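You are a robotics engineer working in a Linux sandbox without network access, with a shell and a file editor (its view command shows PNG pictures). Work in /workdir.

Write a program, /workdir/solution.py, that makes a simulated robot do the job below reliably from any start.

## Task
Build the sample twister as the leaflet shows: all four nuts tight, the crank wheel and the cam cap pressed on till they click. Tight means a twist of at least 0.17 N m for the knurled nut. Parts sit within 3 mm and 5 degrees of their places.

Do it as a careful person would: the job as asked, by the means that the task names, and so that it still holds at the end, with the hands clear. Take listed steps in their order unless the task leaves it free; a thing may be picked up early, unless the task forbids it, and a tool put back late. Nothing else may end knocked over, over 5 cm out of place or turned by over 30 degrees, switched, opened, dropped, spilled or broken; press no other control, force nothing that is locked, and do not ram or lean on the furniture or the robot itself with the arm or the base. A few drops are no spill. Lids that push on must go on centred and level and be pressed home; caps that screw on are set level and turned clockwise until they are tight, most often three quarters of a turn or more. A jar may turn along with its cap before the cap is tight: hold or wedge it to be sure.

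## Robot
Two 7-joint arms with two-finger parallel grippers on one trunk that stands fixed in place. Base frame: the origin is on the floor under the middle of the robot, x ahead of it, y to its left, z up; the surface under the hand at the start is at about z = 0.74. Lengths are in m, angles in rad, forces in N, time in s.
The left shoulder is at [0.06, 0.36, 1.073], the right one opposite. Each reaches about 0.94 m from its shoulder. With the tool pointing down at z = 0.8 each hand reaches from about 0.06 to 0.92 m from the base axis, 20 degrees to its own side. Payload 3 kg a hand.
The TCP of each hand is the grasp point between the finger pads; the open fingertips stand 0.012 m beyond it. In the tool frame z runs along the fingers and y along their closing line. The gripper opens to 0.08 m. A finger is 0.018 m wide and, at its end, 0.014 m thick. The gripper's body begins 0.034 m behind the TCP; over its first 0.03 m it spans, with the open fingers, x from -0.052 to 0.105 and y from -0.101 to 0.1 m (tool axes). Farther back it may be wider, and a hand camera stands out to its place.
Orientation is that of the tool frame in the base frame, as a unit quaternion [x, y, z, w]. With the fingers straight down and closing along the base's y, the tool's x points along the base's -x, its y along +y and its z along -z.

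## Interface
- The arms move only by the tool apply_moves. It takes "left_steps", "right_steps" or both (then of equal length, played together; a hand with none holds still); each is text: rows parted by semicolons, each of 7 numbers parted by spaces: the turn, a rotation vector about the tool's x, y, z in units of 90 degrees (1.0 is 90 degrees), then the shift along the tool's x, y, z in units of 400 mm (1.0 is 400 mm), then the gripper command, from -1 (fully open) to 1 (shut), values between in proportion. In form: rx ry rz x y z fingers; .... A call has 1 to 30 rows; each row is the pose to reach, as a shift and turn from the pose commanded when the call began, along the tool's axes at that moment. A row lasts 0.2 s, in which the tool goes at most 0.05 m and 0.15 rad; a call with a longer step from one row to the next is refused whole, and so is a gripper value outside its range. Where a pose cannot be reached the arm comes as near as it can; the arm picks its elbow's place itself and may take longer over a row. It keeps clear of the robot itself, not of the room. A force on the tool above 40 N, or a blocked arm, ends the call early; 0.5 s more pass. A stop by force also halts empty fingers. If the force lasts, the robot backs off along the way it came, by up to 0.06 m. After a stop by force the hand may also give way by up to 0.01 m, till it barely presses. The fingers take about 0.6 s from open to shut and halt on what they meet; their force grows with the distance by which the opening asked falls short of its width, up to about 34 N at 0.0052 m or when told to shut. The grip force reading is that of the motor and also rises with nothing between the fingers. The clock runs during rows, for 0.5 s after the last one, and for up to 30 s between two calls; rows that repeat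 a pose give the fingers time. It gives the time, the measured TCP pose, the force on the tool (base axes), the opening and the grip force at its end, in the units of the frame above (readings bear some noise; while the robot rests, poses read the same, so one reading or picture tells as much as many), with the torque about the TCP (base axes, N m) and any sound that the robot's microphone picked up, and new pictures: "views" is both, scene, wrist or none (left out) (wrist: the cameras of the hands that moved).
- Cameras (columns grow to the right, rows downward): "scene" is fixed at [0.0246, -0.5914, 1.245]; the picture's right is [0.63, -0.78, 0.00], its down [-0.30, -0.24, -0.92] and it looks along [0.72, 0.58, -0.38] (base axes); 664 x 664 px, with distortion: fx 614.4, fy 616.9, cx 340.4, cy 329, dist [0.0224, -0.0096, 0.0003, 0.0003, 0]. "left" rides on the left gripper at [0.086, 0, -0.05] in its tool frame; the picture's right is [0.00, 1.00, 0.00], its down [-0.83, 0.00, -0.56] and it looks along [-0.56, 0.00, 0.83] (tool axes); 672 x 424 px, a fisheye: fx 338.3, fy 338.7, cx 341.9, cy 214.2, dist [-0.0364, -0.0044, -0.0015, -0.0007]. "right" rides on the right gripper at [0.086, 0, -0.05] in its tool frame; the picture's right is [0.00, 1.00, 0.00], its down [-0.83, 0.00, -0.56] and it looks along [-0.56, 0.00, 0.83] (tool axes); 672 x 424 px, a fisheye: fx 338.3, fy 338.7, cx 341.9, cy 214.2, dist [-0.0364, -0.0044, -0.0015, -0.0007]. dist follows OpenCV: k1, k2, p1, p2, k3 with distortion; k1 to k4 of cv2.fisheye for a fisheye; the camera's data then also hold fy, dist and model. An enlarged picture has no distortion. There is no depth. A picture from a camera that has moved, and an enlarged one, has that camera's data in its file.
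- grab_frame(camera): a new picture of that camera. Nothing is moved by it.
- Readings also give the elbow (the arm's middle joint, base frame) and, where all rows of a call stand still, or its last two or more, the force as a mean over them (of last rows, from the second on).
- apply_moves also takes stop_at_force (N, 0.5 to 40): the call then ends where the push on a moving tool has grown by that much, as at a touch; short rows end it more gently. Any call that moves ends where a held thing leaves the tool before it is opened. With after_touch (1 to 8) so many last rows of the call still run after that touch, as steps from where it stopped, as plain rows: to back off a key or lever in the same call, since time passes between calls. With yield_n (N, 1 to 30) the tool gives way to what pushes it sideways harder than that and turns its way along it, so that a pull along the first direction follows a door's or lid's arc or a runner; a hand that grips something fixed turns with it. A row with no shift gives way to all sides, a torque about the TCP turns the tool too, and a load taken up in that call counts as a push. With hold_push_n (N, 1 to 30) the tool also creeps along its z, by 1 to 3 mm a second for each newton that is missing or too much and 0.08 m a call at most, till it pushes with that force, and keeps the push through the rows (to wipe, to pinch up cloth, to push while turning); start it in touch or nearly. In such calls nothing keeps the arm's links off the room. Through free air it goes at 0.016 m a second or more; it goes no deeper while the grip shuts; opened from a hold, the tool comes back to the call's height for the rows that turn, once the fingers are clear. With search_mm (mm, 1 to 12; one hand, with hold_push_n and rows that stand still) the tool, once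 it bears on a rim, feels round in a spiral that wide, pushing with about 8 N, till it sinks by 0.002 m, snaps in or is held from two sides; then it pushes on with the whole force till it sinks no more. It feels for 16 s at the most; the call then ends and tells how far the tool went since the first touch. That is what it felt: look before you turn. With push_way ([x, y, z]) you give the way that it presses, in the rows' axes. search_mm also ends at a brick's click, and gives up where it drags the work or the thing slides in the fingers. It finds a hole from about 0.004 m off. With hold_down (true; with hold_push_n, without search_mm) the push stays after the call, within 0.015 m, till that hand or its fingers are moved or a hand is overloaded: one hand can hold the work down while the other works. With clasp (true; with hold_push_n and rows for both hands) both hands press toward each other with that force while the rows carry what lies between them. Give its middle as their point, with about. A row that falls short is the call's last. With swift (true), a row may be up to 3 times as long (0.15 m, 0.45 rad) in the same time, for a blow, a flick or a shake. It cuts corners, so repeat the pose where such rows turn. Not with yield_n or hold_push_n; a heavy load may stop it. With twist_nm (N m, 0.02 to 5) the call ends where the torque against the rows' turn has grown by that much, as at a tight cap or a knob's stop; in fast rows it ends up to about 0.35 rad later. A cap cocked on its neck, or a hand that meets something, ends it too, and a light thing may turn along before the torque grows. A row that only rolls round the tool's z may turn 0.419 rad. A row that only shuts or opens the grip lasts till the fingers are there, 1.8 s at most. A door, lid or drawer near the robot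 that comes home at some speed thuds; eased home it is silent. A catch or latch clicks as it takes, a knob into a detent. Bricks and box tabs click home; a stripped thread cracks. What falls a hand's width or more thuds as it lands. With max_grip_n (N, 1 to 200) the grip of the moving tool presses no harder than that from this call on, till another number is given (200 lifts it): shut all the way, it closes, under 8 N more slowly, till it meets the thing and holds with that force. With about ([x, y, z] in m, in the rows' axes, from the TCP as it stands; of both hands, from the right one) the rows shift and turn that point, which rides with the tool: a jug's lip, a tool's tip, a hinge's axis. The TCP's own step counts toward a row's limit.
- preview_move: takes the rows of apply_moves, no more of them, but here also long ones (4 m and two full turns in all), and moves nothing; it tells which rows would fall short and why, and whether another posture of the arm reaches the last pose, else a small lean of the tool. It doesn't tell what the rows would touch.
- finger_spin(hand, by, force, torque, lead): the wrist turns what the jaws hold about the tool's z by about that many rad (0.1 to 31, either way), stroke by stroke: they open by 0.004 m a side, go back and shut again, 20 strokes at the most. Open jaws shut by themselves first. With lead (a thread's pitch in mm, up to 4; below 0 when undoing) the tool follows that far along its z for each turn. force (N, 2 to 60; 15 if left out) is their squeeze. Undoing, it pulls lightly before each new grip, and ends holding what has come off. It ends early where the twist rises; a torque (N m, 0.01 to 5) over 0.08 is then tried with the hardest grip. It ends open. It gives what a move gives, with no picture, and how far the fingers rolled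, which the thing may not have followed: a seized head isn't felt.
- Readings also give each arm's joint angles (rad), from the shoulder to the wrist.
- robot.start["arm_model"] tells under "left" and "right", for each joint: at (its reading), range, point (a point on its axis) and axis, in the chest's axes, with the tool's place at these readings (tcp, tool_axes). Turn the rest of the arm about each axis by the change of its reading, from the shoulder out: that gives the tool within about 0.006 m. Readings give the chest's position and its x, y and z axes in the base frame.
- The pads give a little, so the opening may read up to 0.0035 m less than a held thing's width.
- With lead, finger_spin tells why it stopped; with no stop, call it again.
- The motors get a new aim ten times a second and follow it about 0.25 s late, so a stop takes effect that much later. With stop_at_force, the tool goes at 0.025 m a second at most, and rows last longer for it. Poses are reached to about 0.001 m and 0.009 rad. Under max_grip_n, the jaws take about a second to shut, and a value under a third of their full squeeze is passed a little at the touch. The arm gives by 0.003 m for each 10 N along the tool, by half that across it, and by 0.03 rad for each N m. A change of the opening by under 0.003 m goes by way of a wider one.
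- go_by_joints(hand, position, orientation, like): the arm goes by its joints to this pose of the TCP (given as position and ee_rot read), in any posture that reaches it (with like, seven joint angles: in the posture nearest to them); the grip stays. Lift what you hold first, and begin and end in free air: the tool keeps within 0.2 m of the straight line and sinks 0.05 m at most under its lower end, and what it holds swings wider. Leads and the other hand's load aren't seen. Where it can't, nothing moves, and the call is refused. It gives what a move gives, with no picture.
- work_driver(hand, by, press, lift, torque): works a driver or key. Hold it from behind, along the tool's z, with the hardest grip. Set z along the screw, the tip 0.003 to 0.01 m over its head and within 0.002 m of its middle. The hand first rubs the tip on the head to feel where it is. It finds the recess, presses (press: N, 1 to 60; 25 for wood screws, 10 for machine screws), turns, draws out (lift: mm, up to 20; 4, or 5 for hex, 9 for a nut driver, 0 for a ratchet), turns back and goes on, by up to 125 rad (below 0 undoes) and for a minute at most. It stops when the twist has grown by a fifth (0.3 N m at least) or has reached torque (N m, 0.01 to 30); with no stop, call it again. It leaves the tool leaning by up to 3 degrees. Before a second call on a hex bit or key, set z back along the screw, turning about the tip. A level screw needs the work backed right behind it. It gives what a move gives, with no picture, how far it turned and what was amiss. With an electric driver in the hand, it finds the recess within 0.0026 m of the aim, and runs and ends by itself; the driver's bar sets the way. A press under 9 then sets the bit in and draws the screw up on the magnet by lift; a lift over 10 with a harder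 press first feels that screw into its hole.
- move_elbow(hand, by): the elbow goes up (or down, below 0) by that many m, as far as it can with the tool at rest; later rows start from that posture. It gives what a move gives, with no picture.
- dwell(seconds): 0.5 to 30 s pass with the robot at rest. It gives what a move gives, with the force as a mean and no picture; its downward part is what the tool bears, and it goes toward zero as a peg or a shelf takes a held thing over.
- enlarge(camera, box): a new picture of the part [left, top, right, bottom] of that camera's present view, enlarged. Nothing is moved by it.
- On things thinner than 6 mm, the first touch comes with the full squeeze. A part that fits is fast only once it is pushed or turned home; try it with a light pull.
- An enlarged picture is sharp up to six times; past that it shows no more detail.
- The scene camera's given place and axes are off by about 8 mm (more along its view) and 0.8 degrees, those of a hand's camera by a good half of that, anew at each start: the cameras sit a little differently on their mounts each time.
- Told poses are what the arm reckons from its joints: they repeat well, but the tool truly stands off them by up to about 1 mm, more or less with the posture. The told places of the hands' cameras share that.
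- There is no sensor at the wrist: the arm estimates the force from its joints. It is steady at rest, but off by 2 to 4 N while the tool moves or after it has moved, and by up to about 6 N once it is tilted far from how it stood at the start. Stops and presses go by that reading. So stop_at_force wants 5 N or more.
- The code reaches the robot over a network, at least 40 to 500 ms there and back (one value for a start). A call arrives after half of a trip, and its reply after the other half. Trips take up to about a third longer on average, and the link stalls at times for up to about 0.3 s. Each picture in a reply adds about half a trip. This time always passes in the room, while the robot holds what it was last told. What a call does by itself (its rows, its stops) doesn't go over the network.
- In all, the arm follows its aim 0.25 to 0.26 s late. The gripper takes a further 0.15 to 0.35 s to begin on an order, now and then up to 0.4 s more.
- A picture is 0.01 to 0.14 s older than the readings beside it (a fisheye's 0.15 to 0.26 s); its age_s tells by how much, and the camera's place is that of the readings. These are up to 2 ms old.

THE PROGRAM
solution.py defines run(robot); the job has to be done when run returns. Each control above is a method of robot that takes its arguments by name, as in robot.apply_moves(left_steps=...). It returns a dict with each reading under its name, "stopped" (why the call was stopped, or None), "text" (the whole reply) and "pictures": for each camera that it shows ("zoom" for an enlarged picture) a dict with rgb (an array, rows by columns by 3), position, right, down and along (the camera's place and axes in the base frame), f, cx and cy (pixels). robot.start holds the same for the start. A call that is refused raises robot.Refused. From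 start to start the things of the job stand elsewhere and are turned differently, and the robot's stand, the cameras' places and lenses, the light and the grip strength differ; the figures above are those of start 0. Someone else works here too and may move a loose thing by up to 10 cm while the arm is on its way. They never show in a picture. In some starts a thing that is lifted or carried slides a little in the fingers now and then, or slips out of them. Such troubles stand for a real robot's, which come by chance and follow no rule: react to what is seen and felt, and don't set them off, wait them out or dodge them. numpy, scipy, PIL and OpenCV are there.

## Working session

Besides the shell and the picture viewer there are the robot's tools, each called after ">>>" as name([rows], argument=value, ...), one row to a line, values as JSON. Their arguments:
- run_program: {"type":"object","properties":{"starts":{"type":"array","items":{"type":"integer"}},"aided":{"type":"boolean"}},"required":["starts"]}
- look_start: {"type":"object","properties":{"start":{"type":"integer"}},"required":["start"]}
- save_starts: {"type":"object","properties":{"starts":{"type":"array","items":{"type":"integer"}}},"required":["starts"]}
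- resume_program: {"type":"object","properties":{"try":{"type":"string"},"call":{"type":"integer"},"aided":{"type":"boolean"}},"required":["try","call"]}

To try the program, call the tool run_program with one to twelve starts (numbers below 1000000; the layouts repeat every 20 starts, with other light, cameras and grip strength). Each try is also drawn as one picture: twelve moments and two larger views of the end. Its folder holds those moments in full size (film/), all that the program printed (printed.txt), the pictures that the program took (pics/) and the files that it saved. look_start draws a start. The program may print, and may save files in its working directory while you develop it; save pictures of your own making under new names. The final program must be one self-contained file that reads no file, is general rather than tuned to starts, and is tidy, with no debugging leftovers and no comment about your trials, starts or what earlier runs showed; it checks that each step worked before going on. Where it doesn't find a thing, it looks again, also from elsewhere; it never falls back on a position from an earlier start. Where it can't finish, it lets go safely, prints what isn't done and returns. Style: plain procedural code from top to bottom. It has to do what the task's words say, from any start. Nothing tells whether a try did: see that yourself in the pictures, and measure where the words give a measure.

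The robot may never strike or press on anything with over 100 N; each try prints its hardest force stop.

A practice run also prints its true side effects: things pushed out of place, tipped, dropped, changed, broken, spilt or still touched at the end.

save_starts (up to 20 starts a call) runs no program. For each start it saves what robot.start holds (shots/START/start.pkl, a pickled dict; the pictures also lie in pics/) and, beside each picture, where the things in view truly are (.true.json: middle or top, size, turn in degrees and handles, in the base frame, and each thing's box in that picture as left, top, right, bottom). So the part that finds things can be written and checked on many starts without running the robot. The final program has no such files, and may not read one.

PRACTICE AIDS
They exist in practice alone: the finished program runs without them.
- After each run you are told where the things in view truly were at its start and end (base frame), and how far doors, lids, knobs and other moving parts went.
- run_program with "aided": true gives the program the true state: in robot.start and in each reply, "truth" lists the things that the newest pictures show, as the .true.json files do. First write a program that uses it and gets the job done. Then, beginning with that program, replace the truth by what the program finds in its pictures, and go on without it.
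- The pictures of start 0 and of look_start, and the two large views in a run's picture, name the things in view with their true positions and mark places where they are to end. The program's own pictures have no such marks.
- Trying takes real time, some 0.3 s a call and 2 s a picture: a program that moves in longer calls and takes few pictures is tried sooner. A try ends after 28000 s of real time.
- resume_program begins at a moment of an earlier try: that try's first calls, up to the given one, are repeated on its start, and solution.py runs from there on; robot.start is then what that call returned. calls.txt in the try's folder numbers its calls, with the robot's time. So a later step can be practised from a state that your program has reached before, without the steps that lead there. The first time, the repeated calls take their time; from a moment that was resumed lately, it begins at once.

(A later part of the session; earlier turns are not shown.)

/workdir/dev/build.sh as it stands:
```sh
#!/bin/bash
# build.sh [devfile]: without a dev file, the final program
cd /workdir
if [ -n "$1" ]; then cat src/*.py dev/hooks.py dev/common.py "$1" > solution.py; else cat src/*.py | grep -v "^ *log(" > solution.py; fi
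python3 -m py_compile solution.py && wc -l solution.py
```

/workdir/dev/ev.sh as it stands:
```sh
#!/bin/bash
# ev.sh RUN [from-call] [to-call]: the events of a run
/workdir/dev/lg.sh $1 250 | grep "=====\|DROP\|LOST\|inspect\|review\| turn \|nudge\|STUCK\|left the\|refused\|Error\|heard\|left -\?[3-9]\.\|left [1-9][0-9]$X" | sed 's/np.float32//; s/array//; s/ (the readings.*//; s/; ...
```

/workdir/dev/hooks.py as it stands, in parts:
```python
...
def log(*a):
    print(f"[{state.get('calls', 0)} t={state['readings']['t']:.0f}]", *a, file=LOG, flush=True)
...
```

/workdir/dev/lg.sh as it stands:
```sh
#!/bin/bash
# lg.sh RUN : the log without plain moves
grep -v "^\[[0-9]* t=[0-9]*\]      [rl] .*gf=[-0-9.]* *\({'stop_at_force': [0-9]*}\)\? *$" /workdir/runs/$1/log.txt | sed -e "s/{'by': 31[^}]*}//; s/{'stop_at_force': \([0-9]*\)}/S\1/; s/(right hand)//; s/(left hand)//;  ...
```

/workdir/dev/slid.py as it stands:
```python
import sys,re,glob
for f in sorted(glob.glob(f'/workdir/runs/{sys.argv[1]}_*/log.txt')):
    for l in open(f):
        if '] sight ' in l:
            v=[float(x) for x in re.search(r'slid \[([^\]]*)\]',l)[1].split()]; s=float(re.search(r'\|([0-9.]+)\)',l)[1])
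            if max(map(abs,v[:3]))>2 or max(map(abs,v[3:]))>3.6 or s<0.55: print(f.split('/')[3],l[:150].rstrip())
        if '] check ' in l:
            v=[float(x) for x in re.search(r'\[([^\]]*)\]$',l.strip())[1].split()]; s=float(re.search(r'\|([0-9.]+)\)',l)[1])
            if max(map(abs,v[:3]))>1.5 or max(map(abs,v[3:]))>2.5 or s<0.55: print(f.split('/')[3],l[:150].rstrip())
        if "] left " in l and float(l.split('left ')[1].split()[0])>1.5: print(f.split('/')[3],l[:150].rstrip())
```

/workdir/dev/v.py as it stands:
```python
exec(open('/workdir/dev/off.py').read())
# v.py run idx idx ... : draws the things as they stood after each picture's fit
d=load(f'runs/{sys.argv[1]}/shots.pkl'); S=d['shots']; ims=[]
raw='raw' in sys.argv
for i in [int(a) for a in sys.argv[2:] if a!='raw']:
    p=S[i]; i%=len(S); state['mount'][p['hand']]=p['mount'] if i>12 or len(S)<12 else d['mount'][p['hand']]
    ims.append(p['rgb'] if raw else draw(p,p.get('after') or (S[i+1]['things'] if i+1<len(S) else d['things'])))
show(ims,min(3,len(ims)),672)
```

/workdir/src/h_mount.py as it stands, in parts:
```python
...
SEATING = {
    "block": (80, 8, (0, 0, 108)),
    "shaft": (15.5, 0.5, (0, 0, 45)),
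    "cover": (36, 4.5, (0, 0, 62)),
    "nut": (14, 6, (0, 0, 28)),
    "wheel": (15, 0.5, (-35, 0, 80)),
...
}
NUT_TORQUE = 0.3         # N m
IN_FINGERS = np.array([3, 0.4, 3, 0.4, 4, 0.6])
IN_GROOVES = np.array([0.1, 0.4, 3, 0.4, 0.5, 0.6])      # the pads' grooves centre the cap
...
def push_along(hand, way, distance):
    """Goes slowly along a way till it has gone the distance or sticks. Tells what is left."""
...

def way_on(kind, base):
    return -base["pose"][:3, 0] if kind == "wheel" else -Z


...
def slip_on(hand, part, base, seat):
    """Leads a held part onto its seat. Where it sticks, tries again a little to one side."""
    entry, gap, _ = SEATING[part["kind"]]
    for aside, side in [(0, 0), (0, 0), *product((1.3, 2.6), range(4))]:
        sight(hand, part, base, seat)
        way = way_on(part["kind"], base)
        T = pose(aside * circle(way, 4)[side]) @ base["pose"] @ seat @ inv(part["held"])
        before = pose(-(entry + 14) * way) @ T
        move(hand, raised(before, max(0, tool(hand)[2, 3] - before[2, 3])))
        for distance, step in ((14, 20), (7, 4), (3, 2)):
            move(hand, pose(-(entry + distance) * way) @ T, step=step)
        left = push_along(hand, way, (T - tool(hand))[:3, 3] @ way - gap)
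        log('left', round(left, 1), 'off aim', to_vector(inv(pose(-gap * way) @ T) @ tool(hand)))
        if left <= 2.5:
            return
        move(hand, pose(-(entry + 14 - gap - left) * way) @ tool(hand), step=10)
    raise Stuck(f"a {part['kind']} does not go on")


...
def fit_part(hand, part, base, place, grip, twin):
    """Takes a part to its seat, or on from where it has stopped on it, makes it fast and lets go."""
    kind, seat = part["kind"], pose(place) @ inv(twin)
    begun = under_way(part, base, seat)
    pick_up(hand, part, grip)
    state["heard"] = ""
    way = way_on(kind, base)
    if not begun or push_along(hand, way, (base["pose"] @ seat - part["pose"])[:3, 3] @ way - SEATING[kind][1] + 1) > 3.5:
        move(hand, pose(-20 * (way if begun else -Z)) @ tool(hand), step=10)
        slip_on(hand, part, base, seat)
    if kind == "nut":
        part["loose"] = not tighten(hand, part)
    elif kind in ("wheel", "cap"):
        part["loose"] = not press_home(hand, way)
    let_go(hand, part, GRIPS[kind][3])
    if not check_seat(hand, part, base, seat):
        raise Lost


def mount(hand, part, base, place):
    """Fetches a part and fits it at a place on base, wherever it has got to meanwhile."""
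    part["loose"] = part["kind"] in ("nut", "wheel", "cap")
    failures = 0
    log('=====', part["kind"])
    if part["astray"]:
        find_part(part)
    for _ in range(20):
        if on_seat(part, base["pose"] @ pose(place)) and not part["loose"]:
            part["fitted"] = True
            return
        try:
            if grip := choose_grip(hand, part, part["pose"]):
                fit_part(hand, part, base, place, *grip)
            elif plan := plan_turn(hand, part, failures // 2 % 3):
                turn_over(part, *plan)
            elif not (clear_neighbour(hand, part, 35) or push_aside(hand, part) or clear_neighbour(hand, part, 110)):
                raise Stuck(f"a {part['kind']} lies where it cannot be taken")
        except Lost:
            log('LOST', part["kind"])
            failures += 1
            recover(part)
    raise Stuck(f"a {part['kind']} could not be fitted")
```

```bash
cd /workdir; awk '{n=substr($1,2)+0; if(n>=242&&n<=278)print}' runs/022_start107/log.txt | sed 's/changed by as much.*/chg/' | cut -c1-190; python3 dev/v.py 022_start107 $(awk '{n=substr($1,2)+0; if(n>=246&&n<=262&&$3=="picture")print $4}' runs/022_start107/log.txt)
```

```text
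[242 t=917] picture 46 right
[242 t=917] check nut(672.7,-88.6,822.2,-18.1|0.78) bed(648.8,37.8,740.9,-93.1|0.80) [ 0.61  0.4  -0.35 -0.02 -0.08  0.08]
[242 t=917] ===== nut
[243 t=918]      r [672.6 -89.  895.4] yaw=12.4 F=[1.5, -0.5, 1.3] M=[0.06, 0.04, 0.02] w=37.7 gf=0.1   
[244 t=921]      r [ 845.8 -364.4  824.1] yaw=30.0 F=[0.9, -1.7, 0.7] M=[0.16, 0.06, -0.01] w=37.7 gf=0.2   
[245 t=921] picture 47 right
[245 t=921] close nut(844.9,-363.4,749.5,0.0|0.93)
[246 t=922]      r [ 844.8 -363.4  794. ] yaw=30.0 F=[0.7, -2.0, 0.8] M=[0.27, 0.09, -0.02] w=37.7 gf=0.1   
[247 t=924]      r [ 845.1 -363.4  764.3] yaw=30.0 F=[1.3, -1.9, 1.2] M=[0.21, 0.16, 0.15] w=37.7 gf=0.0 {'stop_at_force': 8}  
[248 t=926]      r [ 845.1 -363.5  764.3] yaw=30.0 F=[1.3, -1.7, 1.4] M=[0.14, 0.16, 0.12] w=23.2 gf=38.4   
[249 t=926]      r [ 844.9 -363.6  783.5] yaw=30.0 F=[0.9, -2.2, 0.0] M=[0.25, -0.01, -0.06] w=23.2 gf=38.0   
[250 t=930]      r [611.8 -84.7 863. ] yaw=-2.7 F=[2.8, 0.6, 0.1] M=[-0.12, 0.37, 0.13] w=23.2 gf=38.1   
[250 t=930] TRUTH nut(612, -84, 856) y-121 t0
[251 t=930] picture 48 right
[251 t=930] sight nut(611.2,-84.2,848.9,-32.8|0.77) bed(648.9,38.8,740.4,-93.3|0.76) slid [ 0.81  0.49 -0.38  0.12 -0.36  0.  ] base [ 0.    0.04 -0.19  0.09  0.2  -0.19]
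[252 t=932]      r [613.2 -85.5 864. ] yaw=-3.4 F=[0.6, -0.7, 0.5] M=[0.0, 0.07, 0.04] w=23.2 gf=37.7   
[253 t=932]      r [611.5 -85.6 863.5] yaw=-3.4 F=[0.6, -1.7, 0.2] M=[0.19, -0.01, 0.13] w=23.2 gf=37.8   
[254 t=933]      r [612.6 -86.  856.2] yaw=-2.9 F=[0.2, -0.9, 0.4] M=[0.12, -0.07, 0.11] w=23.2 gf=38.2   
[255 t=934]      r [612.5 -85.2 852.3] yaw=-3.4 F=[0.2, -0.7, 0.5] M=[-0.05, 0.12, 0.05] w=23.2 gf=37.9   
[256 t=936]      r [612.2 -85.5 844. ] yaw=-3.4 F=[0.6, -1.3, 2.6] M=[0.05, 0.17, 0.11] w=22.5 gf=37.4 {'stop_at_force': 8}  row 6 (right hand): chg
[257 t=937]      r [612.2 -85.5 844. ] yaw=-3.4 F=[-0.5, -3.1, 6.2] M=[0.12, 0.24, 0.1] w=22.5 gf=38.6 {'stop_at_force': 12}  
[257 t=937] left 2.6 off aim [ 0.14  0.12 -2.58  0.23  0.02  0.19]
[258 t=938]      r [611.9 -85.2 860.9] yaw=-3.4 F=[0.8, -2.8, -0.7] M=[0.25, 0.19, 0.03] w=22.5 gf=37.8   
[259 t=939]      r [612.7 -85.8 863. ] yaw=-3.3 F=[0.8, -1.3, 0.5] M=[0.13, 0.25, -0.11] w=22.5 gf=38.1   
[259 t=939] TRUTH nut(613, -86, 855) y-117 t0
[260 t=939] picture 49 right
[260 t=939] sight nut(612.4,-85.5,848.6,-33.3|0.75) bed(648.7,38.8,740.4,-93.4|0.79) slid [-0.36 -0.24  0.24 -0.09 -0.25 -0.  ] base [-0.02 -0.2   0.02  0.09  0.11 -0.12]
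[261 t=940]      r [611.3 -85.9 864. ] yaw=-3.4 F=[2.0, -1.6, 0.8] M=[0.19, 0.35, -0.05] w=22.5 gf=37.9   
[262 t=941]      r [611.2 -85.4 862.7] yaw=-3.3 F=[-0.2, -2.4, 1.1] M=[0.34, 0.04, 0.01] w=22.5 gf=38.0   
[263 t=942]      r [610.9 -85.8 857. ] yaw=-3.3 F=[0.8, -3.7, 0.1] M=[0.27, 0.16, -0.02] w=22.5 gf=37.9   
[264 t=943]      r [611.8 -84.9 852. ] yaw=-3.3 F=[0.5, -2.5, 0.8] M=[0.17, -0.01, 0.02] w=22.5 gf=37.5   
[265 t=945]      r [611.6 -85.6 844. ] yaw=-3.3 F=[0.1, -2.5, 1.9] M=[0.13, -0.01, 0.11] w=22.5 gf=38.2 {'stop_at_force': 8}  row 6 (right hand): chg
[266 t=946]      r [611.6 -85.6 844. ] yaw=-3.4 F=[-3.8, -4.9, 7.4] M=[0.09, 0.04, 0.12] w=22.5 gf=38.2 {'stop_at_force': 12}  
[266 t=946] left 2.6 off aim [-0.22 -0.15 -2.61  0.27  0.2   0.07]
[267 t=947]      r [611.9 -85.  861.2] yaw=-3.3 F=[0.0, -2.7, -0.7] M=[0.23, 0.12, 0.09] w=22.5 gf=37.9   
[268 t=948]      r [611.4 -85.7 863.1] yaw=-3.3 F=[0.3, -1.8, 0.1] M=[0.24, 0.05, -0.04] w=22.5 gf=37.9   
[269 t=948] picture 50 right
[269 t=948] sight nut(611.3,-84.7,848.4,-33.3|0.69) bed(648.5,39.1,740.3,-93.4|0.77) slid [-0.13  0.61  0.34  0.12 -0.43  0.  ] base [-0.27 -0.16 -0.1   0.05  0.06 -0.06]
[270 t=950]      r [611.  -87.3 863.8] yaw=-3.3 F=[1.6, -0.8, 0.9] M=[0.07, 0.22, 0.01] w=22.5 gf=37.5   
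[271 t=950]      r [610.3 -86.4 863.8] yaw=-3.8 F=[1.2, -1.8, -0.5] M=[0.22, 0.06, -0.02] w=22.5 gf=38.0   
[272 t=951]      r [610.9 -87.3 855.8] yaw=-3.3 F=[0.0, -2.1, -0.3] M=[0.15, -0.04, -0.01] w=22.5 gf=37.8   
[273 t=952]      r [610.6 -87.4 852.8] yaw=-3.3 F=[1.2, -0.7, -0.2] M=[-0.1, 0.11, 0.11] w=22.5 gf=37.7   
[274 t=954]      r [610.8 -85.8 844.3] yaw=-3.3 F=[1.1, -1.6, 0.3] M=[0.24, 0.09, 0.11] w=22.5 gf=38.4 {'stop_at_force': 8}  row 6 (right hand): chg
[275 t=955]      r [610.8 -85.8 844.3] yaw=-3.3 F=[0.5, 0.3, 5.0] M=[0.22, 0.11, 0.04] w=22.5 gf=38.2 {'stop_at_force': 12}  
[275 t=955] left 2.8 off aim [ 0.15  1.32 -2.81 -0.23 -0.16 -0.1 ]
[276 t=956]      r [610.8 -87.4 860.4] yaw=-3.3 F=[0.7, -2.1, 0.2] M=[0.33, 0.08, 0.09] w=22.5 gf=38.0   
[277 t=958]      r [610.9 -85.9 863.8] yaw=-3.4 F=[0.2, -0.4, 0.1] M=[0.06, -0.01, -0.06] w=22.5 gf=37.9   
[277 t=958] TRUTH shaft(642, -47, 799) y-4 t90; nut(670, -89, 830) y-146 t0; nut(614, -21, 830) y-150 t0
[278 t=958] picture 51 right
[278 t=958] sight nut(610.6,-85.2,848.9,-33.4|0.70) bed(647.8,38.8,740.4,-93.8|0.77) slid [ 0.03 -0.3   0.19 -0.06  0.09 -0.  ] base [ 0.35 -0.69  0.12 -0.01 -0.02 -0.33]
```

View /workdir/pics/a.png

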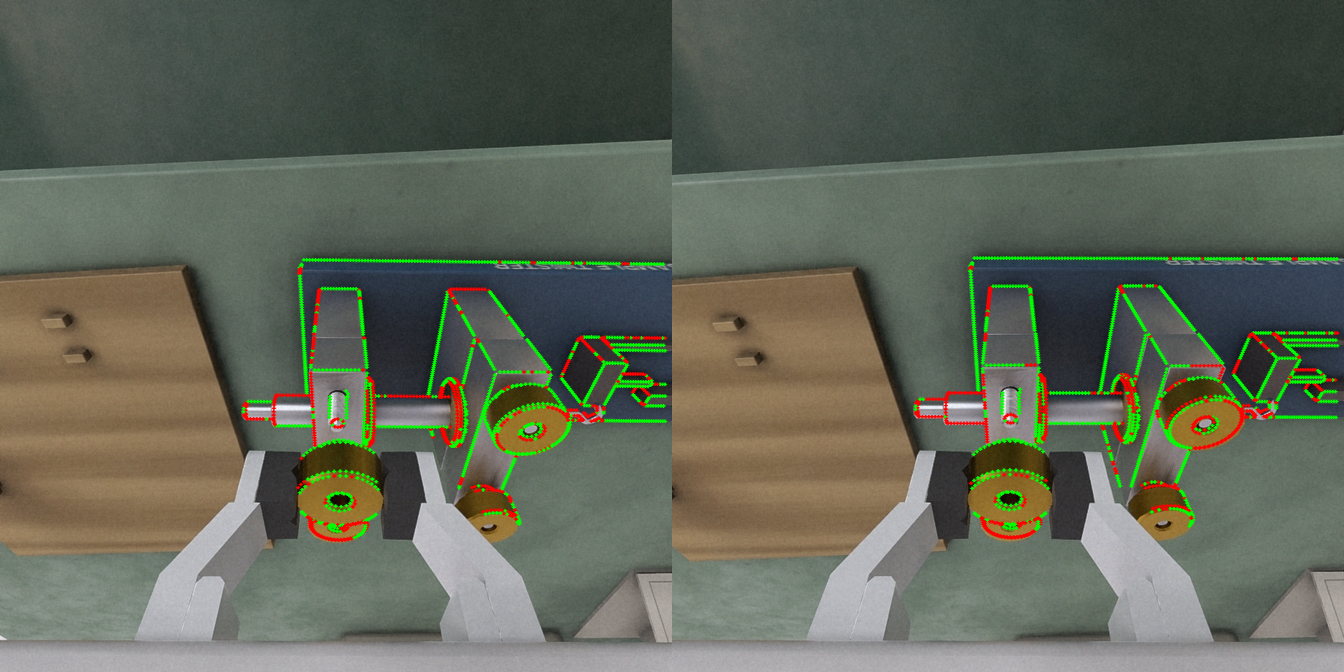

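```bash
cd /workdir; cat > dev/left.py <<'E'
import sys,re,glob,numpy as np,collections
L=collections.defaultdict(list)
for pre in sys.argv[1:]:
  for f in sorted(glob.glob(f'/workdir/runs/{pre}_*/log.txt')):
    for l in open(f):
        if '] sight ' in l: k=re.search(r'sight (\w+)',l)[1]
        if '] left ' in l: L[k].append(float(l.split('left ')[1].split()[0]))
for k,v in L.items():
    v=np.sort(v); print(f'{k:7}',len(v),'min',v[0],'med',np.median(v),'top',v[v>1.2])
E
python3 dev/left.py 018 019 020 022; python3 dev/slid.py 022 | grep -v spring | cut -c1-170
```

```text
block   46 min -0.8 med 0.05 top [2.4 4.5]
shaft   22 min -0.6 med 0.05 top []
cover   41 min -0.9 med 0.2 top []
nut     90 min -0.7 med 0.6 top [ 1.5  2.1  2.2  2.3  2.3  2.5  2.6  2.6  2.6  2.7  2.8  2.8  2.8  3.5
 10.1 10.7 10.8 11.2]
wheel   18 min 0.1 med 0.4 top [10.8]
slide   17 min 0.2 med 0.8 top [1.3]
spring  18 min -0.5 med 0.25 top [4.1]
jaw     16 min -0.0 med 0.6499999999999999 top []
lever   16 min -0.3 med 0.15000000000000002 top []
cap     17 min 0.7 med 1.2 top [ 1.4  1.5  1.6  1.6  2.2  2.4 10.4]
022_start100 [274 t=1073] check slide(647.4,132.9,756.8,-94.0|0.82) bed(652.2,39.6,738.4,-94.6|0.72) [-0.77 -1.25  2.8   0.11  0.31  0.68]
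022_start100 [303 t=1125] sight jaw(652.1,132.6,833.4,85.2|0.91) slide(647.6,132.0,756.6,-94.6|0.78) slid [ 0.53 -0.04  0.03 -0.13 -3.83  0.21] base [ 0.49 -0.31 -
022_start100 [350 t=1190] check cap(630.4,133.3,809.4,10.1|0.67) slide(646.9,131.6,757.0,-94.8|0.69) [ 1.7  -0.52 -0.14  0.3   0.14 -0.14]
022_start102 [229 t=881] left 2.1 off aim [-0.62 -0.42 -2.13 -0.1   0.25  0.35]
022_start107 [257 t=937] left 2.6 off aim [ 0.14  0.12 -2.58  0.23  0.02  0.19]
022_start107 [266 t=946] left 2.6 off aim [-0.22 -0.15 -2.61  0.27  0.2   0.07]
022_start107 [275 t=955] left 2.8 off aim [ 0.15  1.32 -2.81 -0.23 -0.16 -0.1 ]
022_start107 [284 t=964] left 2.8 off aim [-1.    0.06 -2.8  -0.2  -0.31  0.25]
022_start107 [293 t=973] left 2.6 off aim [-0.02 -1.3  -2.6   0.48 -0.17  0.2 ]
022_start107 [301 t=981] left 10.1 off aim [  0.18   0.69 -10.09  -0.25   0.12  -0.27]
022_start107 [309 t=988] left 10.7 off aim [  0.69  -0.27 -10.71  -0.04   0.11  -0.27]
022_start107 [318 t=998] left 2.8 off aim [-2.4   0.2  -2.85  0.07 -0.13 -0.11]
022_start107 [326 t=1005] left 11.2 off aim [  0.55   0.19 -11.22  -0.4   -0.17   0.04]
022_start107 [334 t=1013] left 10.8 off aim [ -0.22  -0.02 -10.8   -0.6    0.07  -0.52]
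022_start108 [280 t=876] left 3.5 off aim [-0.43 -0.47 -3.56  0.12  0.07 -0.28]
022_start108 [283 t=879] sight nut(667.8,-84.6,846.5,-25.0|0.90) bed(658.5,43.4,740.3,-100.2|0.68) slid [ 0.02 -0.16  3.1  -0.04 -0.88 -0.  ] base [ 0.59 -1.42 -0.
022_start108 [315 t=1099] left 2.7 off aim [-0.48 -0.09 -2.71  0.23  0.01  0.06]
022_start108 [324 t=1110] left 2.5 off aim [-0.47 -0.13 -2.55  0.04  0.06  0.15]
022_start108 [333 t=1121] left 2.3 off aim [-0.2   1.24 -2.33  0.09 -0.01 -0.03]
022_start108 [344 t=1303] check nut(604.7,-74.3,821.2,-40.8|0.70) bed(657.6,44.0,738.9,-101.0|0.72) [1.   0.06 1.51 0.17 0.   0.13]
022_start108 [359 t=1329] left 10.8 off aim [10.78 -0.2  -0.44 -0.11  0.16 -0.31]
022_start108 [372 t=1348] check wheel(627.7,-110.6,799.8,-100.6|0.73) bed(656.6,39.8,740.1,-100.9|0.63) [-2.16  0.35  1.01 -0.94 -0.86  0.35]
022_start108 [461 t=1498] left 1.6 off aim [-0.39  0.06 -1.56 -0.07 -0.18 -0.28]
022_start108 [466 t=1505] check cap(644.8,138.7,809.1,3.6|0.69) slide(661.1,135.3,756.7,-101.2|0.76) [ 1.56 -0.42 -0.07 -0.07 -0.45 -0.18]
022_start110 [366 t=1218] left 2.2 off aim [-0.28 -0.14 -2.25 -0.25 -0.01  0.02]
022_start114 [118 t=231] sight cover(643.0,-17.2,860.5,84.8|0.92) bed(648.8,43.4,740.9,-94.9|0.66) slid [ 0.34 -0.04  3.1   0.01  0.24  0.23] base [-0.46 -0.89  0.
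022_start115 [238 t=888] left 2.2 off aim [-0.05 -1.44 -2.16  0.38  0.39  0.38]
022_start115 [353 t=1236] left 1.6 off aim [-1.51  0.06 -1.64 -0.1   0.02 -0.28]
```

```bash
cd /workdir; awk '{n=substr($1,2)+0; if(n>=345&&n<=372)print}' runs/022_start108/log.txt | sed 's/changed by as much.*/chg/; s/M=\[[^]]*\]//' | cut -c1-190; grep -h "sight wheel" runs/02[012]*/log.txt | sed 's/.*sight//' | cut -c1-170
```

```text
[345 t=1305]      r [603.6 -75.  895.7] yaw=-0.7 F=[-1.7, 0.5, -0.9]  w=74.1 gf=0.0   
[346 t=1309]      r [ 749.7 -367.2  843.1] yaw=89.5 F=[-2.3, -0.7, -0.4]  w=74.1 gf=0.0   
[347 t=1309] picture 65 right
[347 t=1309] close wheel(749.3,-361.0,778.1,-90.0|0.76)
[348 t=1311]      r [ 749.1 -367.1  812.7] yaw=90.2 F=[-1.4, 0.7, -0.2]  w=74.1 gf=0.0   
[349 t=1313]      r [ 749.8 -366.9  783.1] yaw=90.0 F=[-2.2, 0.6, 0.7]  w=74.1 gf=0.1 {'stop_at_force': 8}  
[350 t=1315]      r [ 749.7 -366.9  783.1] yaw=90.2 F=[-1.3, -0.1, 0.2]  w=57.0 gf=27.1   
[351 t=1316]      r [ 749.3 -367.2  802.6] yaw=90.2 F=[-1.0, 0.3, -1.9]  w=57.0 gf=27.2   
[352 t=1319]      r [634.1 -81.4 885.4] yaw=79.3 F=[-1.3, -0.7, -0.7]  w=57.0 gf=26.7   
[352 t=1319] TRUTH wheel(631, -97, 880) y148 t91
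[353 t=1319] picture 66 right
[353 t=1319] sight wheel(634.9,-75.5,880.9,-100.8|0.78) bed(657.0,42.3,740.6,-101.0|0.72) slid [ 0.37  0.27 -0.43  0.05 -0.2   0.12] base [ 1.64 -0.32  1.01 -0.   -0.11 -0.15]
[354 t=1321]      r [ 620.9 -144.7  885.8] yaw=79.0 F=[-1.1, 0.5, -1.7]  w=57.0 gf=27.3   
[355 t=1323]      r [ 621.1 -143.9  803.1] yaw=79.0 F=[-1.4, 0.5, 0.7]  w=57.0 gf=26.8   
[356 t=1324]      r [ 621.7 -138.6  803.5] yaw=79.0 F=[-1.4, -0.4, -0.5]  w=57.0 gf=27.1   
[357 t=1325]      r [ 623.4 -133.2  803.4] yaw=79.4 F=[-1.8, 0.9, -0.9]  w=57.0 gf=26.6   
[358 t=1327]      r [ 624.5 -127.2  803.9] yaw=79.4 F=[-2.3, 0.4, -0.9]  w=57.0 gf=27.2 {'stop_at_force': 8}  row 7 (right hand): chg
[359 t=1329]      r [ 624.5 -127.1  804.1] yaw=79.4 F=[-1.7, 0.4, -0.1]  w=57.0 gf=26.4 {'stop_at_force': 8}  row 4 (right hand): chg
[359 t=1329] left 10.8 off aim [10.78 -0.2  -0.44 -0.11  0.16 -0.31]
[360 t=1330]      r [ 620.8 -144.2  803.1] yaw=79.4 F=[0.5, 1.0, -0.2]  w=57.0 gf=26.5   
[361 t=1332]      r [632.7 -82.  884.5] yaw=79.3 F=[-1.4, 0.1, -0.9]  w=57.0 gf=26.9   
[361 t=1332] TRUTH wheel(630, -98, 879) y157 t90
[362 t=1332] picture 67 right
[362 t=1332] sight wheel(633.6,-76.4,880.0,-101.0|0.77) bed(656.9,41.9,741.0,-100.9|0.78) slid [ 0.19 -0.01  0.01  0.08  0.12  0.12] base [ 0.42 -0.02  0.4   0.01 -0.06  0.04]
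[363 t=1334]      r [ 619.7 -144.5  884. ] yaw=79.3 F=[-0.9, 1.0, -1.1]  w=57.0 gf=27.2   
[364 t=1336]      r [ 621.7 -145.   804.8] yaw=79.3 F=[-2.3, -0.5, -0.6]  w=57.0 gf=27.4   
[365 t=1337]      r [ 622.3 -137.5  803.5] yaw=79.3 F=[-1.1, -1.2, -1.8]  w=57.0 gf=27.3   
[366 t=1338]      r [ 623.3 -134.1  804.7] yaw=79.3 F=[-1.0, -1.0, -2.0]  w=57.0 gf=26.9   
[367 t=1341]      r [ 626.7 -116.8  804.2] yaw=79.3 F=[-2.5, -1.3, 0.5]  w=57.0 gf=26.9 {'stop_at_force': 8}  
[367 t=1341] left 0.1 off aim [ 0.08 -0.35  0.1  -0.12  0.16  0.01]
[368 t=1343]      r [ 626.6 -115.6  804.5] yaw=79.2 F=[-2.0, -1.1, -0.3]  w=57.0 gf=27.2 {'stop_at_force': 12} {'heard': 'snap'} row 8 (right hand): chg
[369 t=1344]      r [ 626.8 -115.5  803.9] yaw=79.3 F=[-1.8, -0.6, -0.9]  w=74.1 gf=0.2   
[370 t=1346]      r [ 626.8 -115.5  863.9] yaw=79.3 F=[-2.2, -0.4, -1.3]  w=74.1 gf=0.0   
[371 t=1348]      r [ 626.8 -115.5  863.9] yaw=79.3 F=[-2.5, -0.2, -1.3]  w=74.1 gf=0.1   
[371 t=1348] TRUTH wheel(624, -132, 799) y169 t90
[372 t=1348] picture 68 right
[372 t=1348] check wheel(627.7,-110.6,799.8,-100.6|0.73) bed(656.6,39.8,740.1,-100.9|0.63) [-2.16  0.35  1.01 -0.94 -0.86  0.35]
[372 t=1348] ===== slide
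 wheel(644.2,-77.7,881.6,-92.5|0.81) bed(651.4,41.4,741.6,-92.8|0.66) slid [ 0.58  0.44  0.4  -0.17  0.3   0.22] base [ 0.9   0.48  0.29  0.   -0.03 -0.01]
 wheel(637.7,-61.4,881.3,-92.7|0.79) bed(645.7,56.7,741.2,-92.9|0.70) slid [-0.38  0.32 -0.39  0.09  0.19 -0.25] base [ 0.89  0.81 -0.39  0.01  0.04  0.15]
 wheel(640.4,-79.0,878.4,-93.2|0.80) bed(648.2,39.1,740.2,-93.3|0.78) slid [-0.56  0.34  0.11  0.06  0.53 -0.1 ] base [ 1.2   0.42  0.12 -0.01 -0.02 -0.03]
 wheel(616.6,-78.2,882.3,-104.1|0.80) bed(647.0,37.1,741.1,-104.1|0.82) slid [ 0.32 -0.23 -0.26  0.    0.24 -0.14] base [ 0.87  1.17 -0.29  0.    0.03  0.15]
 wheel(639.9,-67.5,881.8,-92.9|0.81) bed(645.7,52.0,740.8,-92.7|0.82) slid [ 0.52  0.52 -0.74 -0.08  0.36  0.19] base [ 0.28  0.16 -0.59  0.01  0.06  0.07]
 wheel(640.9,-90.8,882.8,-92.4|0.85) bed(645.4,28.4,741.1,-92.1|0.60) slid [ 0.68  0.   -0.73 -0.12 -0.79  0.17] base [ 0.76 -0.31  0.1   0.   -0.01  0.3 ]
 wheel(607.0,-80.5,881.2,-106.4|0.78) bed(641.8,34.1,740.5,-106.6|0.83) slid [ 0.    0.08 -0.26 -0.   -0.26 -0.12] base [ 0.04  0.2  -0.36  0.    0.04  0.18]
 wheel(639.3,-91.5,881.9,-92.2|0.82) bed(644.4,27.2,741.3,-91.7|0.67) slid [ 0.19  0.23 -0.21 -0.1   0.27  0.21] base [ 1.03  0.51  0.24  0.   -0.03  0.3 ]
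 wheel(660.9,-72.5,879.7,-90.8|0.78) bed(660.6,46.2,740.8,-89.5|0.78) slid [-0.24  0.45  0.06 -0.09  0.31  0.66] base [ 1.22 -0.46  0.33 -0.01 -0.03  0.66]
 wheel(661.5,-75.0,879.3,-89.5|0.78) bed(661.8,46.3,740.8,-90.1|0.85) slid [-0.1  -0.33  0.26 -0.02 -0.24  0.03] base [-0.02  1.28  0.09  0.   -0.01 -0.57]
 wheel(639.2,-61.2,879.6,-99.3|0.77) bed(658.1,55.5,740.2,-98.3|0.78) slid [-0.64  0.73 -0.08 -0.22 -0.23  0.56] base [ 0.51  0.55 -0.63  0.01  0.07  0.23]
 wheel(640.5,-78.4,881.8,-94.7|0.77) bed(652.1,39.3,740.6,-94.7|0.73) slid [-0.49  0.59 -0.66 -0.04  0.19  0.09] base [ 0.56  0.55 -0.62  0.    0.06  0.24]
 wheel(638.5,-80.7,879.4,-91.2|0.80) bed(642.8,39.3,740.7,-92.0|0.80) slid [ 0.37  0.11  0.13  0.17  0.12 -0.24] base [ 1.28  0.27  0.33 -0.   -0.04 -0.15]
 wheel(634.9,-75.5,880.9,-100.8|0.78) bed(657.0,42.3,740.6,-101.0|0.72) slid [ 0.37  0.27 -0.43  0.05 -0.2   0.12] base [ 1.64 -0.32  1.01 -0.   -0.11 -0.15]
 wheel(633.6,-76.4,880.0,-101.0|0.77) bed(656.9,41.9,741.0,-100.9|0.78) slid [ 0.19 -0.01  0.01  0.08  0.12  0.12] base [ 0.42 -0.02  0.4   0.01 -0.06  0.04]
 wheel(622.1,-78.0,882.9,-103.0|0.76) bed(648.8,37.8,741.4,-102.9|0.71) slid [-0.35  0.3  -0.37  0.04 -0.41 -0.05] base [ 0.8   0.34 -0.05  0.    0.    0.16]
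 wheel(638.8,-100.0,882.7,-97.7|0.79) bed(654.6,18.2,740.9,-97.6|0.81) slid [ 0.07 -0.15 -0.06 -0.01  0.21  0.03] base [ 0.56  0.72 -0.56  0.    0.06  0.1 ]
 wheel(638.4,-75.1,879.1,-95.6|0.76) bed(649.4,42.3,740.3,-95.1|0.67) slid [-0.33  0.41  0.23 -0.19 -0.48  0.61] base [ 1.59 -0.02  0.53  0.   -0.16  0.16]
 wheel(639.7,-71.0,879.4,-101.6|0.78) bed(662.8,45.2,740.8,-101.1|0.79) slid [ 0.27  0.15 -0.15  0.01  0.27  0.02] base [ 2.18 -1.29  0.75 -0.01 -0.1   0.55]
```

```bash
cd /workdir; python3 - <<'E'
p='src/h_mount.py'; s=open(p).read()
s=s.replace('''NUT_TORQUE = 0.3         # N m
''','''FASTENED = ("nut", "wheel", "cap")      # these are turned or pressed home once they are on
NUT_TORQUE = 0.3         # N m
''')
s=s.replace('''def way_on(kind, base):''','''def leeway(kind):
    """How far short of its end a push may stop with the part on all the same."""
    return 5 if kind in FASTENED else 2.5


def way_on(kind, base):''')
s=s.replace('''        if left <= 2.5:
''','''        if left <= leeway(part["kind"]):
''')
s=s.replace('''    if not begun or push_along(hand, way, (base["pose"] @ seat - part["pose"])[:3, 3] @ way - SEATING[kind][1] + 1) > 3.5:
''','''    to_go = (base["pose"] @ seat - part["pose"])[:3, 3] @ way - SEATING[kind][1]
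    if not begun or push_along(hand, way, to_go + 1) > leeway(kind) + 1:
''')
s=s.replace('''    elif kind in ("wheel", "cap"):
''','''    elif kind in FASTENED:
''')
s=s.replace('''part["kind"] in ("nut", "wheel", "cap")''','''part["kind"] in FASTENED''')
open(p,'w').write(s)
E
for s in 108 114 110; do echo == $s; W=170 dev/ev.sh 022_start$s | grep -v "=====\|heard" | head -14; done; dev/build.sh dev/plain.py
```

```text
== 108
[37] r [616 -49 814] yaw=38 w=0.0 gf=21 row 30 : the held thing left the tool
[135] LOST cover
[148] inspect cover [725 -89 755] ('cover(736,-89,762,124|0.95)', 1.03, ([-0., -0., -1.]))
[148] turn right 20 pick [ -0.21 0.04 -0.98 758 -93 755 ] place [ 0.48 -0.82 -0.31 648 -447 806] [0. 1. 0.]
[165] inspect cover [ 650 -450 782] ('cover(643,-435,782,-150|0.93)', 1.02, ([-0., -1., -0.]))
[165] turn right 20 pick [ -0.29 0.51 -0.81 653 -454 781 ] place [ 0.81 -0. -0.59 815 -195 770] [0. 0. 1.]
[182] inspect cover [ 815 -195 760] ('cover(815,-194,749,-89|0.96)', 1.06, ([-0., -0., 1.]))
[190] LOST cover
[203] inspect cover [ 801 -194 765] ('cover(815,-193,748,-89|0.94)', 1.03, ([-0., 0., 1.]))
[280] left 3.5 off aim [-0.43 -0.47 -3.56 0.12 0.07 -0.28]
[359] left 10 off aim [10 -0.2 -0.44 -0.11 0.16 -0.31]
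== 114
[214] LOST nut
[226] inspect nut [ 833 -295 759] ('nut(833,-295,749,29|0.96)', 1.06, ([0., 0., 1.]))
[257] LOST wheel
[270] inspect wheel [ 732 -319 760] ('wheel(734,-313,777,-92|0.85)', 0.93, ([ 0. , -0.5 , 0.86]))
== 110
[47] r [770 -84 814] yaw=-61 w=0.0 gf=15 row 9 : the held thing left the tool
[56] r [712 -95 814 ] yaw=-77 w=0.0 gf=16 row 14 : the held thing left the tool
[65] r [652 -91 814] yaw=-91 w=0.0 gf=16 row 14 : the held thing left the tool
1974 solution.py
```

```bash
cd /workdir; awk '{n=substr($1,2)+0; if((n>=128&&n<=137)||(n>=183&&n<=191))print}' runs/022_start108/log.txt | sed 's/changed by as much.*/chg/; s/M=\[[^]]*\]//' | cut -c1-170;  awk '{n=substr($1,2)+0; if((n>=42&&n<=66))print}' runs/022_start110/log.txt | sed 's/changed by as much.*/chg/; s/M=\[[^]]*\]//' | cut -c1-150
```

```text
[128 t=263]      r [649.9 -16.7 889.4] yaw=-9.9 F=[-1.2, -0.8, -1.2]  w=33.6 gf=0.1   
[129 t=267]      r [ 828.  -239.   832.4] yaw=-0.5 F=[-2.1, -1.1, -2.4]  w=33.6 gf=0.2   
[130 t=267] picture 27 right
[130 t=267] close cover(828.5,-239.2,749.0,89.9|0.93)
[131 t=268]      r [ 829.1 -239.3  803.2] yaw=0.1 F=[-0.5, -0.4, -1.8]  w=33.6 gf=0.0   
[132 t=271]      r [ 828.8 -239.2  772.9] yaw=0.1 F=[-1.0, -0.2, 0.1]  w=33.6 gf=0.0 {'stop_at_force': 8}  
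[133 t=272]      r [ 828.7 -239.2  772.8] yaw=0.2 F=[-1.5, 0.3, -0.3]  w=19.8 gf=26.8   
[134 t=273]      r [ 827.9 -239.4  792.6] yaw=0.2 F=[-2.0, -1.5, -1.8]  w=19.8 gf=26.6   
[135 t=276]      r [639.7 -80.5 887.1] yaw=-9.9 F=[-2.5, -0.1, -2.1]  w=0.0 gf=20.5  {'heard': 'thud'} row 11 (right hand): the held thing left the tool; the commanded po
[135 t=276] LOST cover
[136 t=277]      r [639.8 -80.6 887.2] yaw=-9.9 F=[-2.0, 0.1, -2.4]  w=0.0 gf=21.2   
[137 t=280]      r [613.7  -7.9 949.8] yaw=-70.2 F=[-1.4, -0.9, -0.3]  w=0.0 gf=20.5   
[137 t=280] TRUTH cover(736, -90, 751) y80 t180
[183 t=395]      r [ 800.  -237.   901.8] yaw=70.0 F=[-1.1, 1.1, -1.4]  w=33.9 gf=0.0   
[184 t=399]      r [ 814.6 -193.2  833.2] yaw=0.2 F=[-2.2, 0.0, -1.3]  w=33.9 gf=0.1   
[185 t=399] picture 40 right
[185 t=399] close cover(815.2,-194.1,749.1,-89.8|0.95)
[186 t=400]      r [ 815.6 -194.   802.9] yaw=0.2 F=[-1.6, -0.7, -0.5]  w=33.9 gf=0.1   
[187 t=402]      r [ 815.4 -194.5  773.5] yaw=0.2 F=[-1.2, -0.3, -1.4]  w=33.9 gf=0.0 {'stop_at_force': 8}  
[188 t=404]      r [ 815.4 -194.2  773.7] yaw=0.2 F=[-1.0, -0.2, -0.8]  w=19.8 gf=26.7   
[189 t=405]      r [ 815.2 -194.1  792.9] yaw=0.2 F=[-0.9, -0.2, -2.7]  w=19.8 gf=27.0   
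[190 t=407]      r [ 686.5 -110.1  886.3] yaw=-7.3 F=[-0.7, 1.3, -0.9]  w=0.0 gf=21.5  {'heard': 'thud'} row 8 (right hand): the held thing left the tool; the commanded p
[190 t=407] LOST cover
[191 t=408]      r [ 688.6 -113.4  885.5] yaw=-7.3 F=[-1.5, -0.4, -1.3]  w=0.0 gf=21.2   
[42 t=89]      l [ 557.9  329.1 1059.3] yaw=0.0 F=[0.6, 0.0, -0.6]  w=30.0 gf=0.0   
[43 t=90]      r [ 560.8 -331.1 1059.4] yaw=0.0 F=[-1.9, -0.7, 0.9]  w=30.4 gf=0.1   
[44 t=93]      r [812.9 -87.  849.6] yaw=-50.6 F=[0.9, 0.9, 0.9]  w=30.4 gf=0.1   
[45 t=96]      r [813.4 -87.8 814.8] yaw=-50.4 F=[0.5, 1.5, 0.5]  w=30.4 gf=0.0 {'stop_at_force': 8}  
[46 t=97]      r [813.9 -87.4 815. ] yaw=-50.4 F=[6.8, 3.3, 0.2]  w=5.9 gf=21.0   
[47 t=99]      r [770.7 -84.4 814.8] yaw=-61.4 F=[-1.5, 0.2, 0.2]  w=0.0 gf=15.1   row 9 (right hand): the held thing left the tool; the commanded pos
[48 t=100]      r [770.5 -83.8 815.2] yaw=-61.4 F=[-0.5, 0.4, 0.6]  w=30.0 gf=0.2   
[49 t=101]      r [770.4 -84.1 849.4] yaw=-61.4 F=[-1.2, -0.9, 0.2]  w=30.0 gf=0.1   
[50 t=104]      r [695.3  38.3 962.4] yaw=0.4 F=[-0.6, 0.9, -0.7]  w=30.0 gf=0.0   
[50 t=104] TRUTH bed(745, 21, 788) y-57 t0
[51 t=104] picture 14 right
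[52 t=111]      r [695.3  38.3 962.4] yaw=0.4 F=[-1.0, 0.9, -0.8]  w=30.0 gf=0.0   
[53 t=113]      r [ 786.7 -100.5  849.6] yaw=-57.8 F=[-0.4, -0.2, 1.7]  w=30.0 gf=0.0   
[54 t=116]      r [ 785.  -100.2  811. ] yaw=-57.8 F=[-1.4, -0.8, 0.9]  w=30.0 gf=0.0 {'stop_at_force': 8}  
[55 t=117]      r [785.8 -99.9 811.5] yaw=-57.8 F=[1.1, 0.5, 1.0]  w=5.9 gf=21.3   
[56 t=120]      r [712.2 -95.6 814. ] yaw=-77.3 F=[0.4, -0.5, 2.3]  w=0.0 gf=16.6   row 14 (right hand): the held thing left the tool; the commanded p
[57 t=121]      r [712.3 -95.2 814.2] yaw=-77.3 F=[0.7, -0.6, 1.9]  w=30.0 gf=0.1   
[58 t=122]      r [712.7 -95.1 848.3] yaw=-77.3 F=[0.1, 0.1, 0.6]  w=30.0 gf=0.1   
[59 t=126]      r [674.7  33.4 961.5] yaw=-0.1 F=[0.3, 0.7, 0.4]  w=30.0 gf=0.0   
[59 t=126] TRUTH bed(714, 16, 788) y-71 t0
[60 t=126] picture 15 right
[61 t=132]      r [674.7  33.4 961.5] yaw=-0.2 F=[0.4, 0.3, 0.6]  w=30.0 gf=0.1   
[62 t=134]      r [ 725.  -111.1  848. ] yaw=-71.0 F=[0.0, 0.1, 1.0]  w=30.0 gf=0.1   
[63 t=136]      r [ 725.5 -112.2  812.6] yaw=-71.4 F=[-0.1, 0.0, 0.7]  w=30.0 gf=0.0 {'stop_at_force': 8}  
[64 t=138]      r [ 725.8 -112.1  812.8] yaw=-71.4 F=[1.5, 0.2, 0.6]  w=5.9 gf=21.0   
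[65 t=141]      r [652.8 -91.5 814.3] yaw=-91.8 F=[0.4, -1.3, 0.9]  w=0.0 gf=16.7   row 14 (right hand): the held thing left the tool; the commanded p
[66 t=142]      r [653.  -91.5 814.2] yaw=-91.8 F=[0.5, -1.8, 0.7]  w=30.0 gf=0.2   
```

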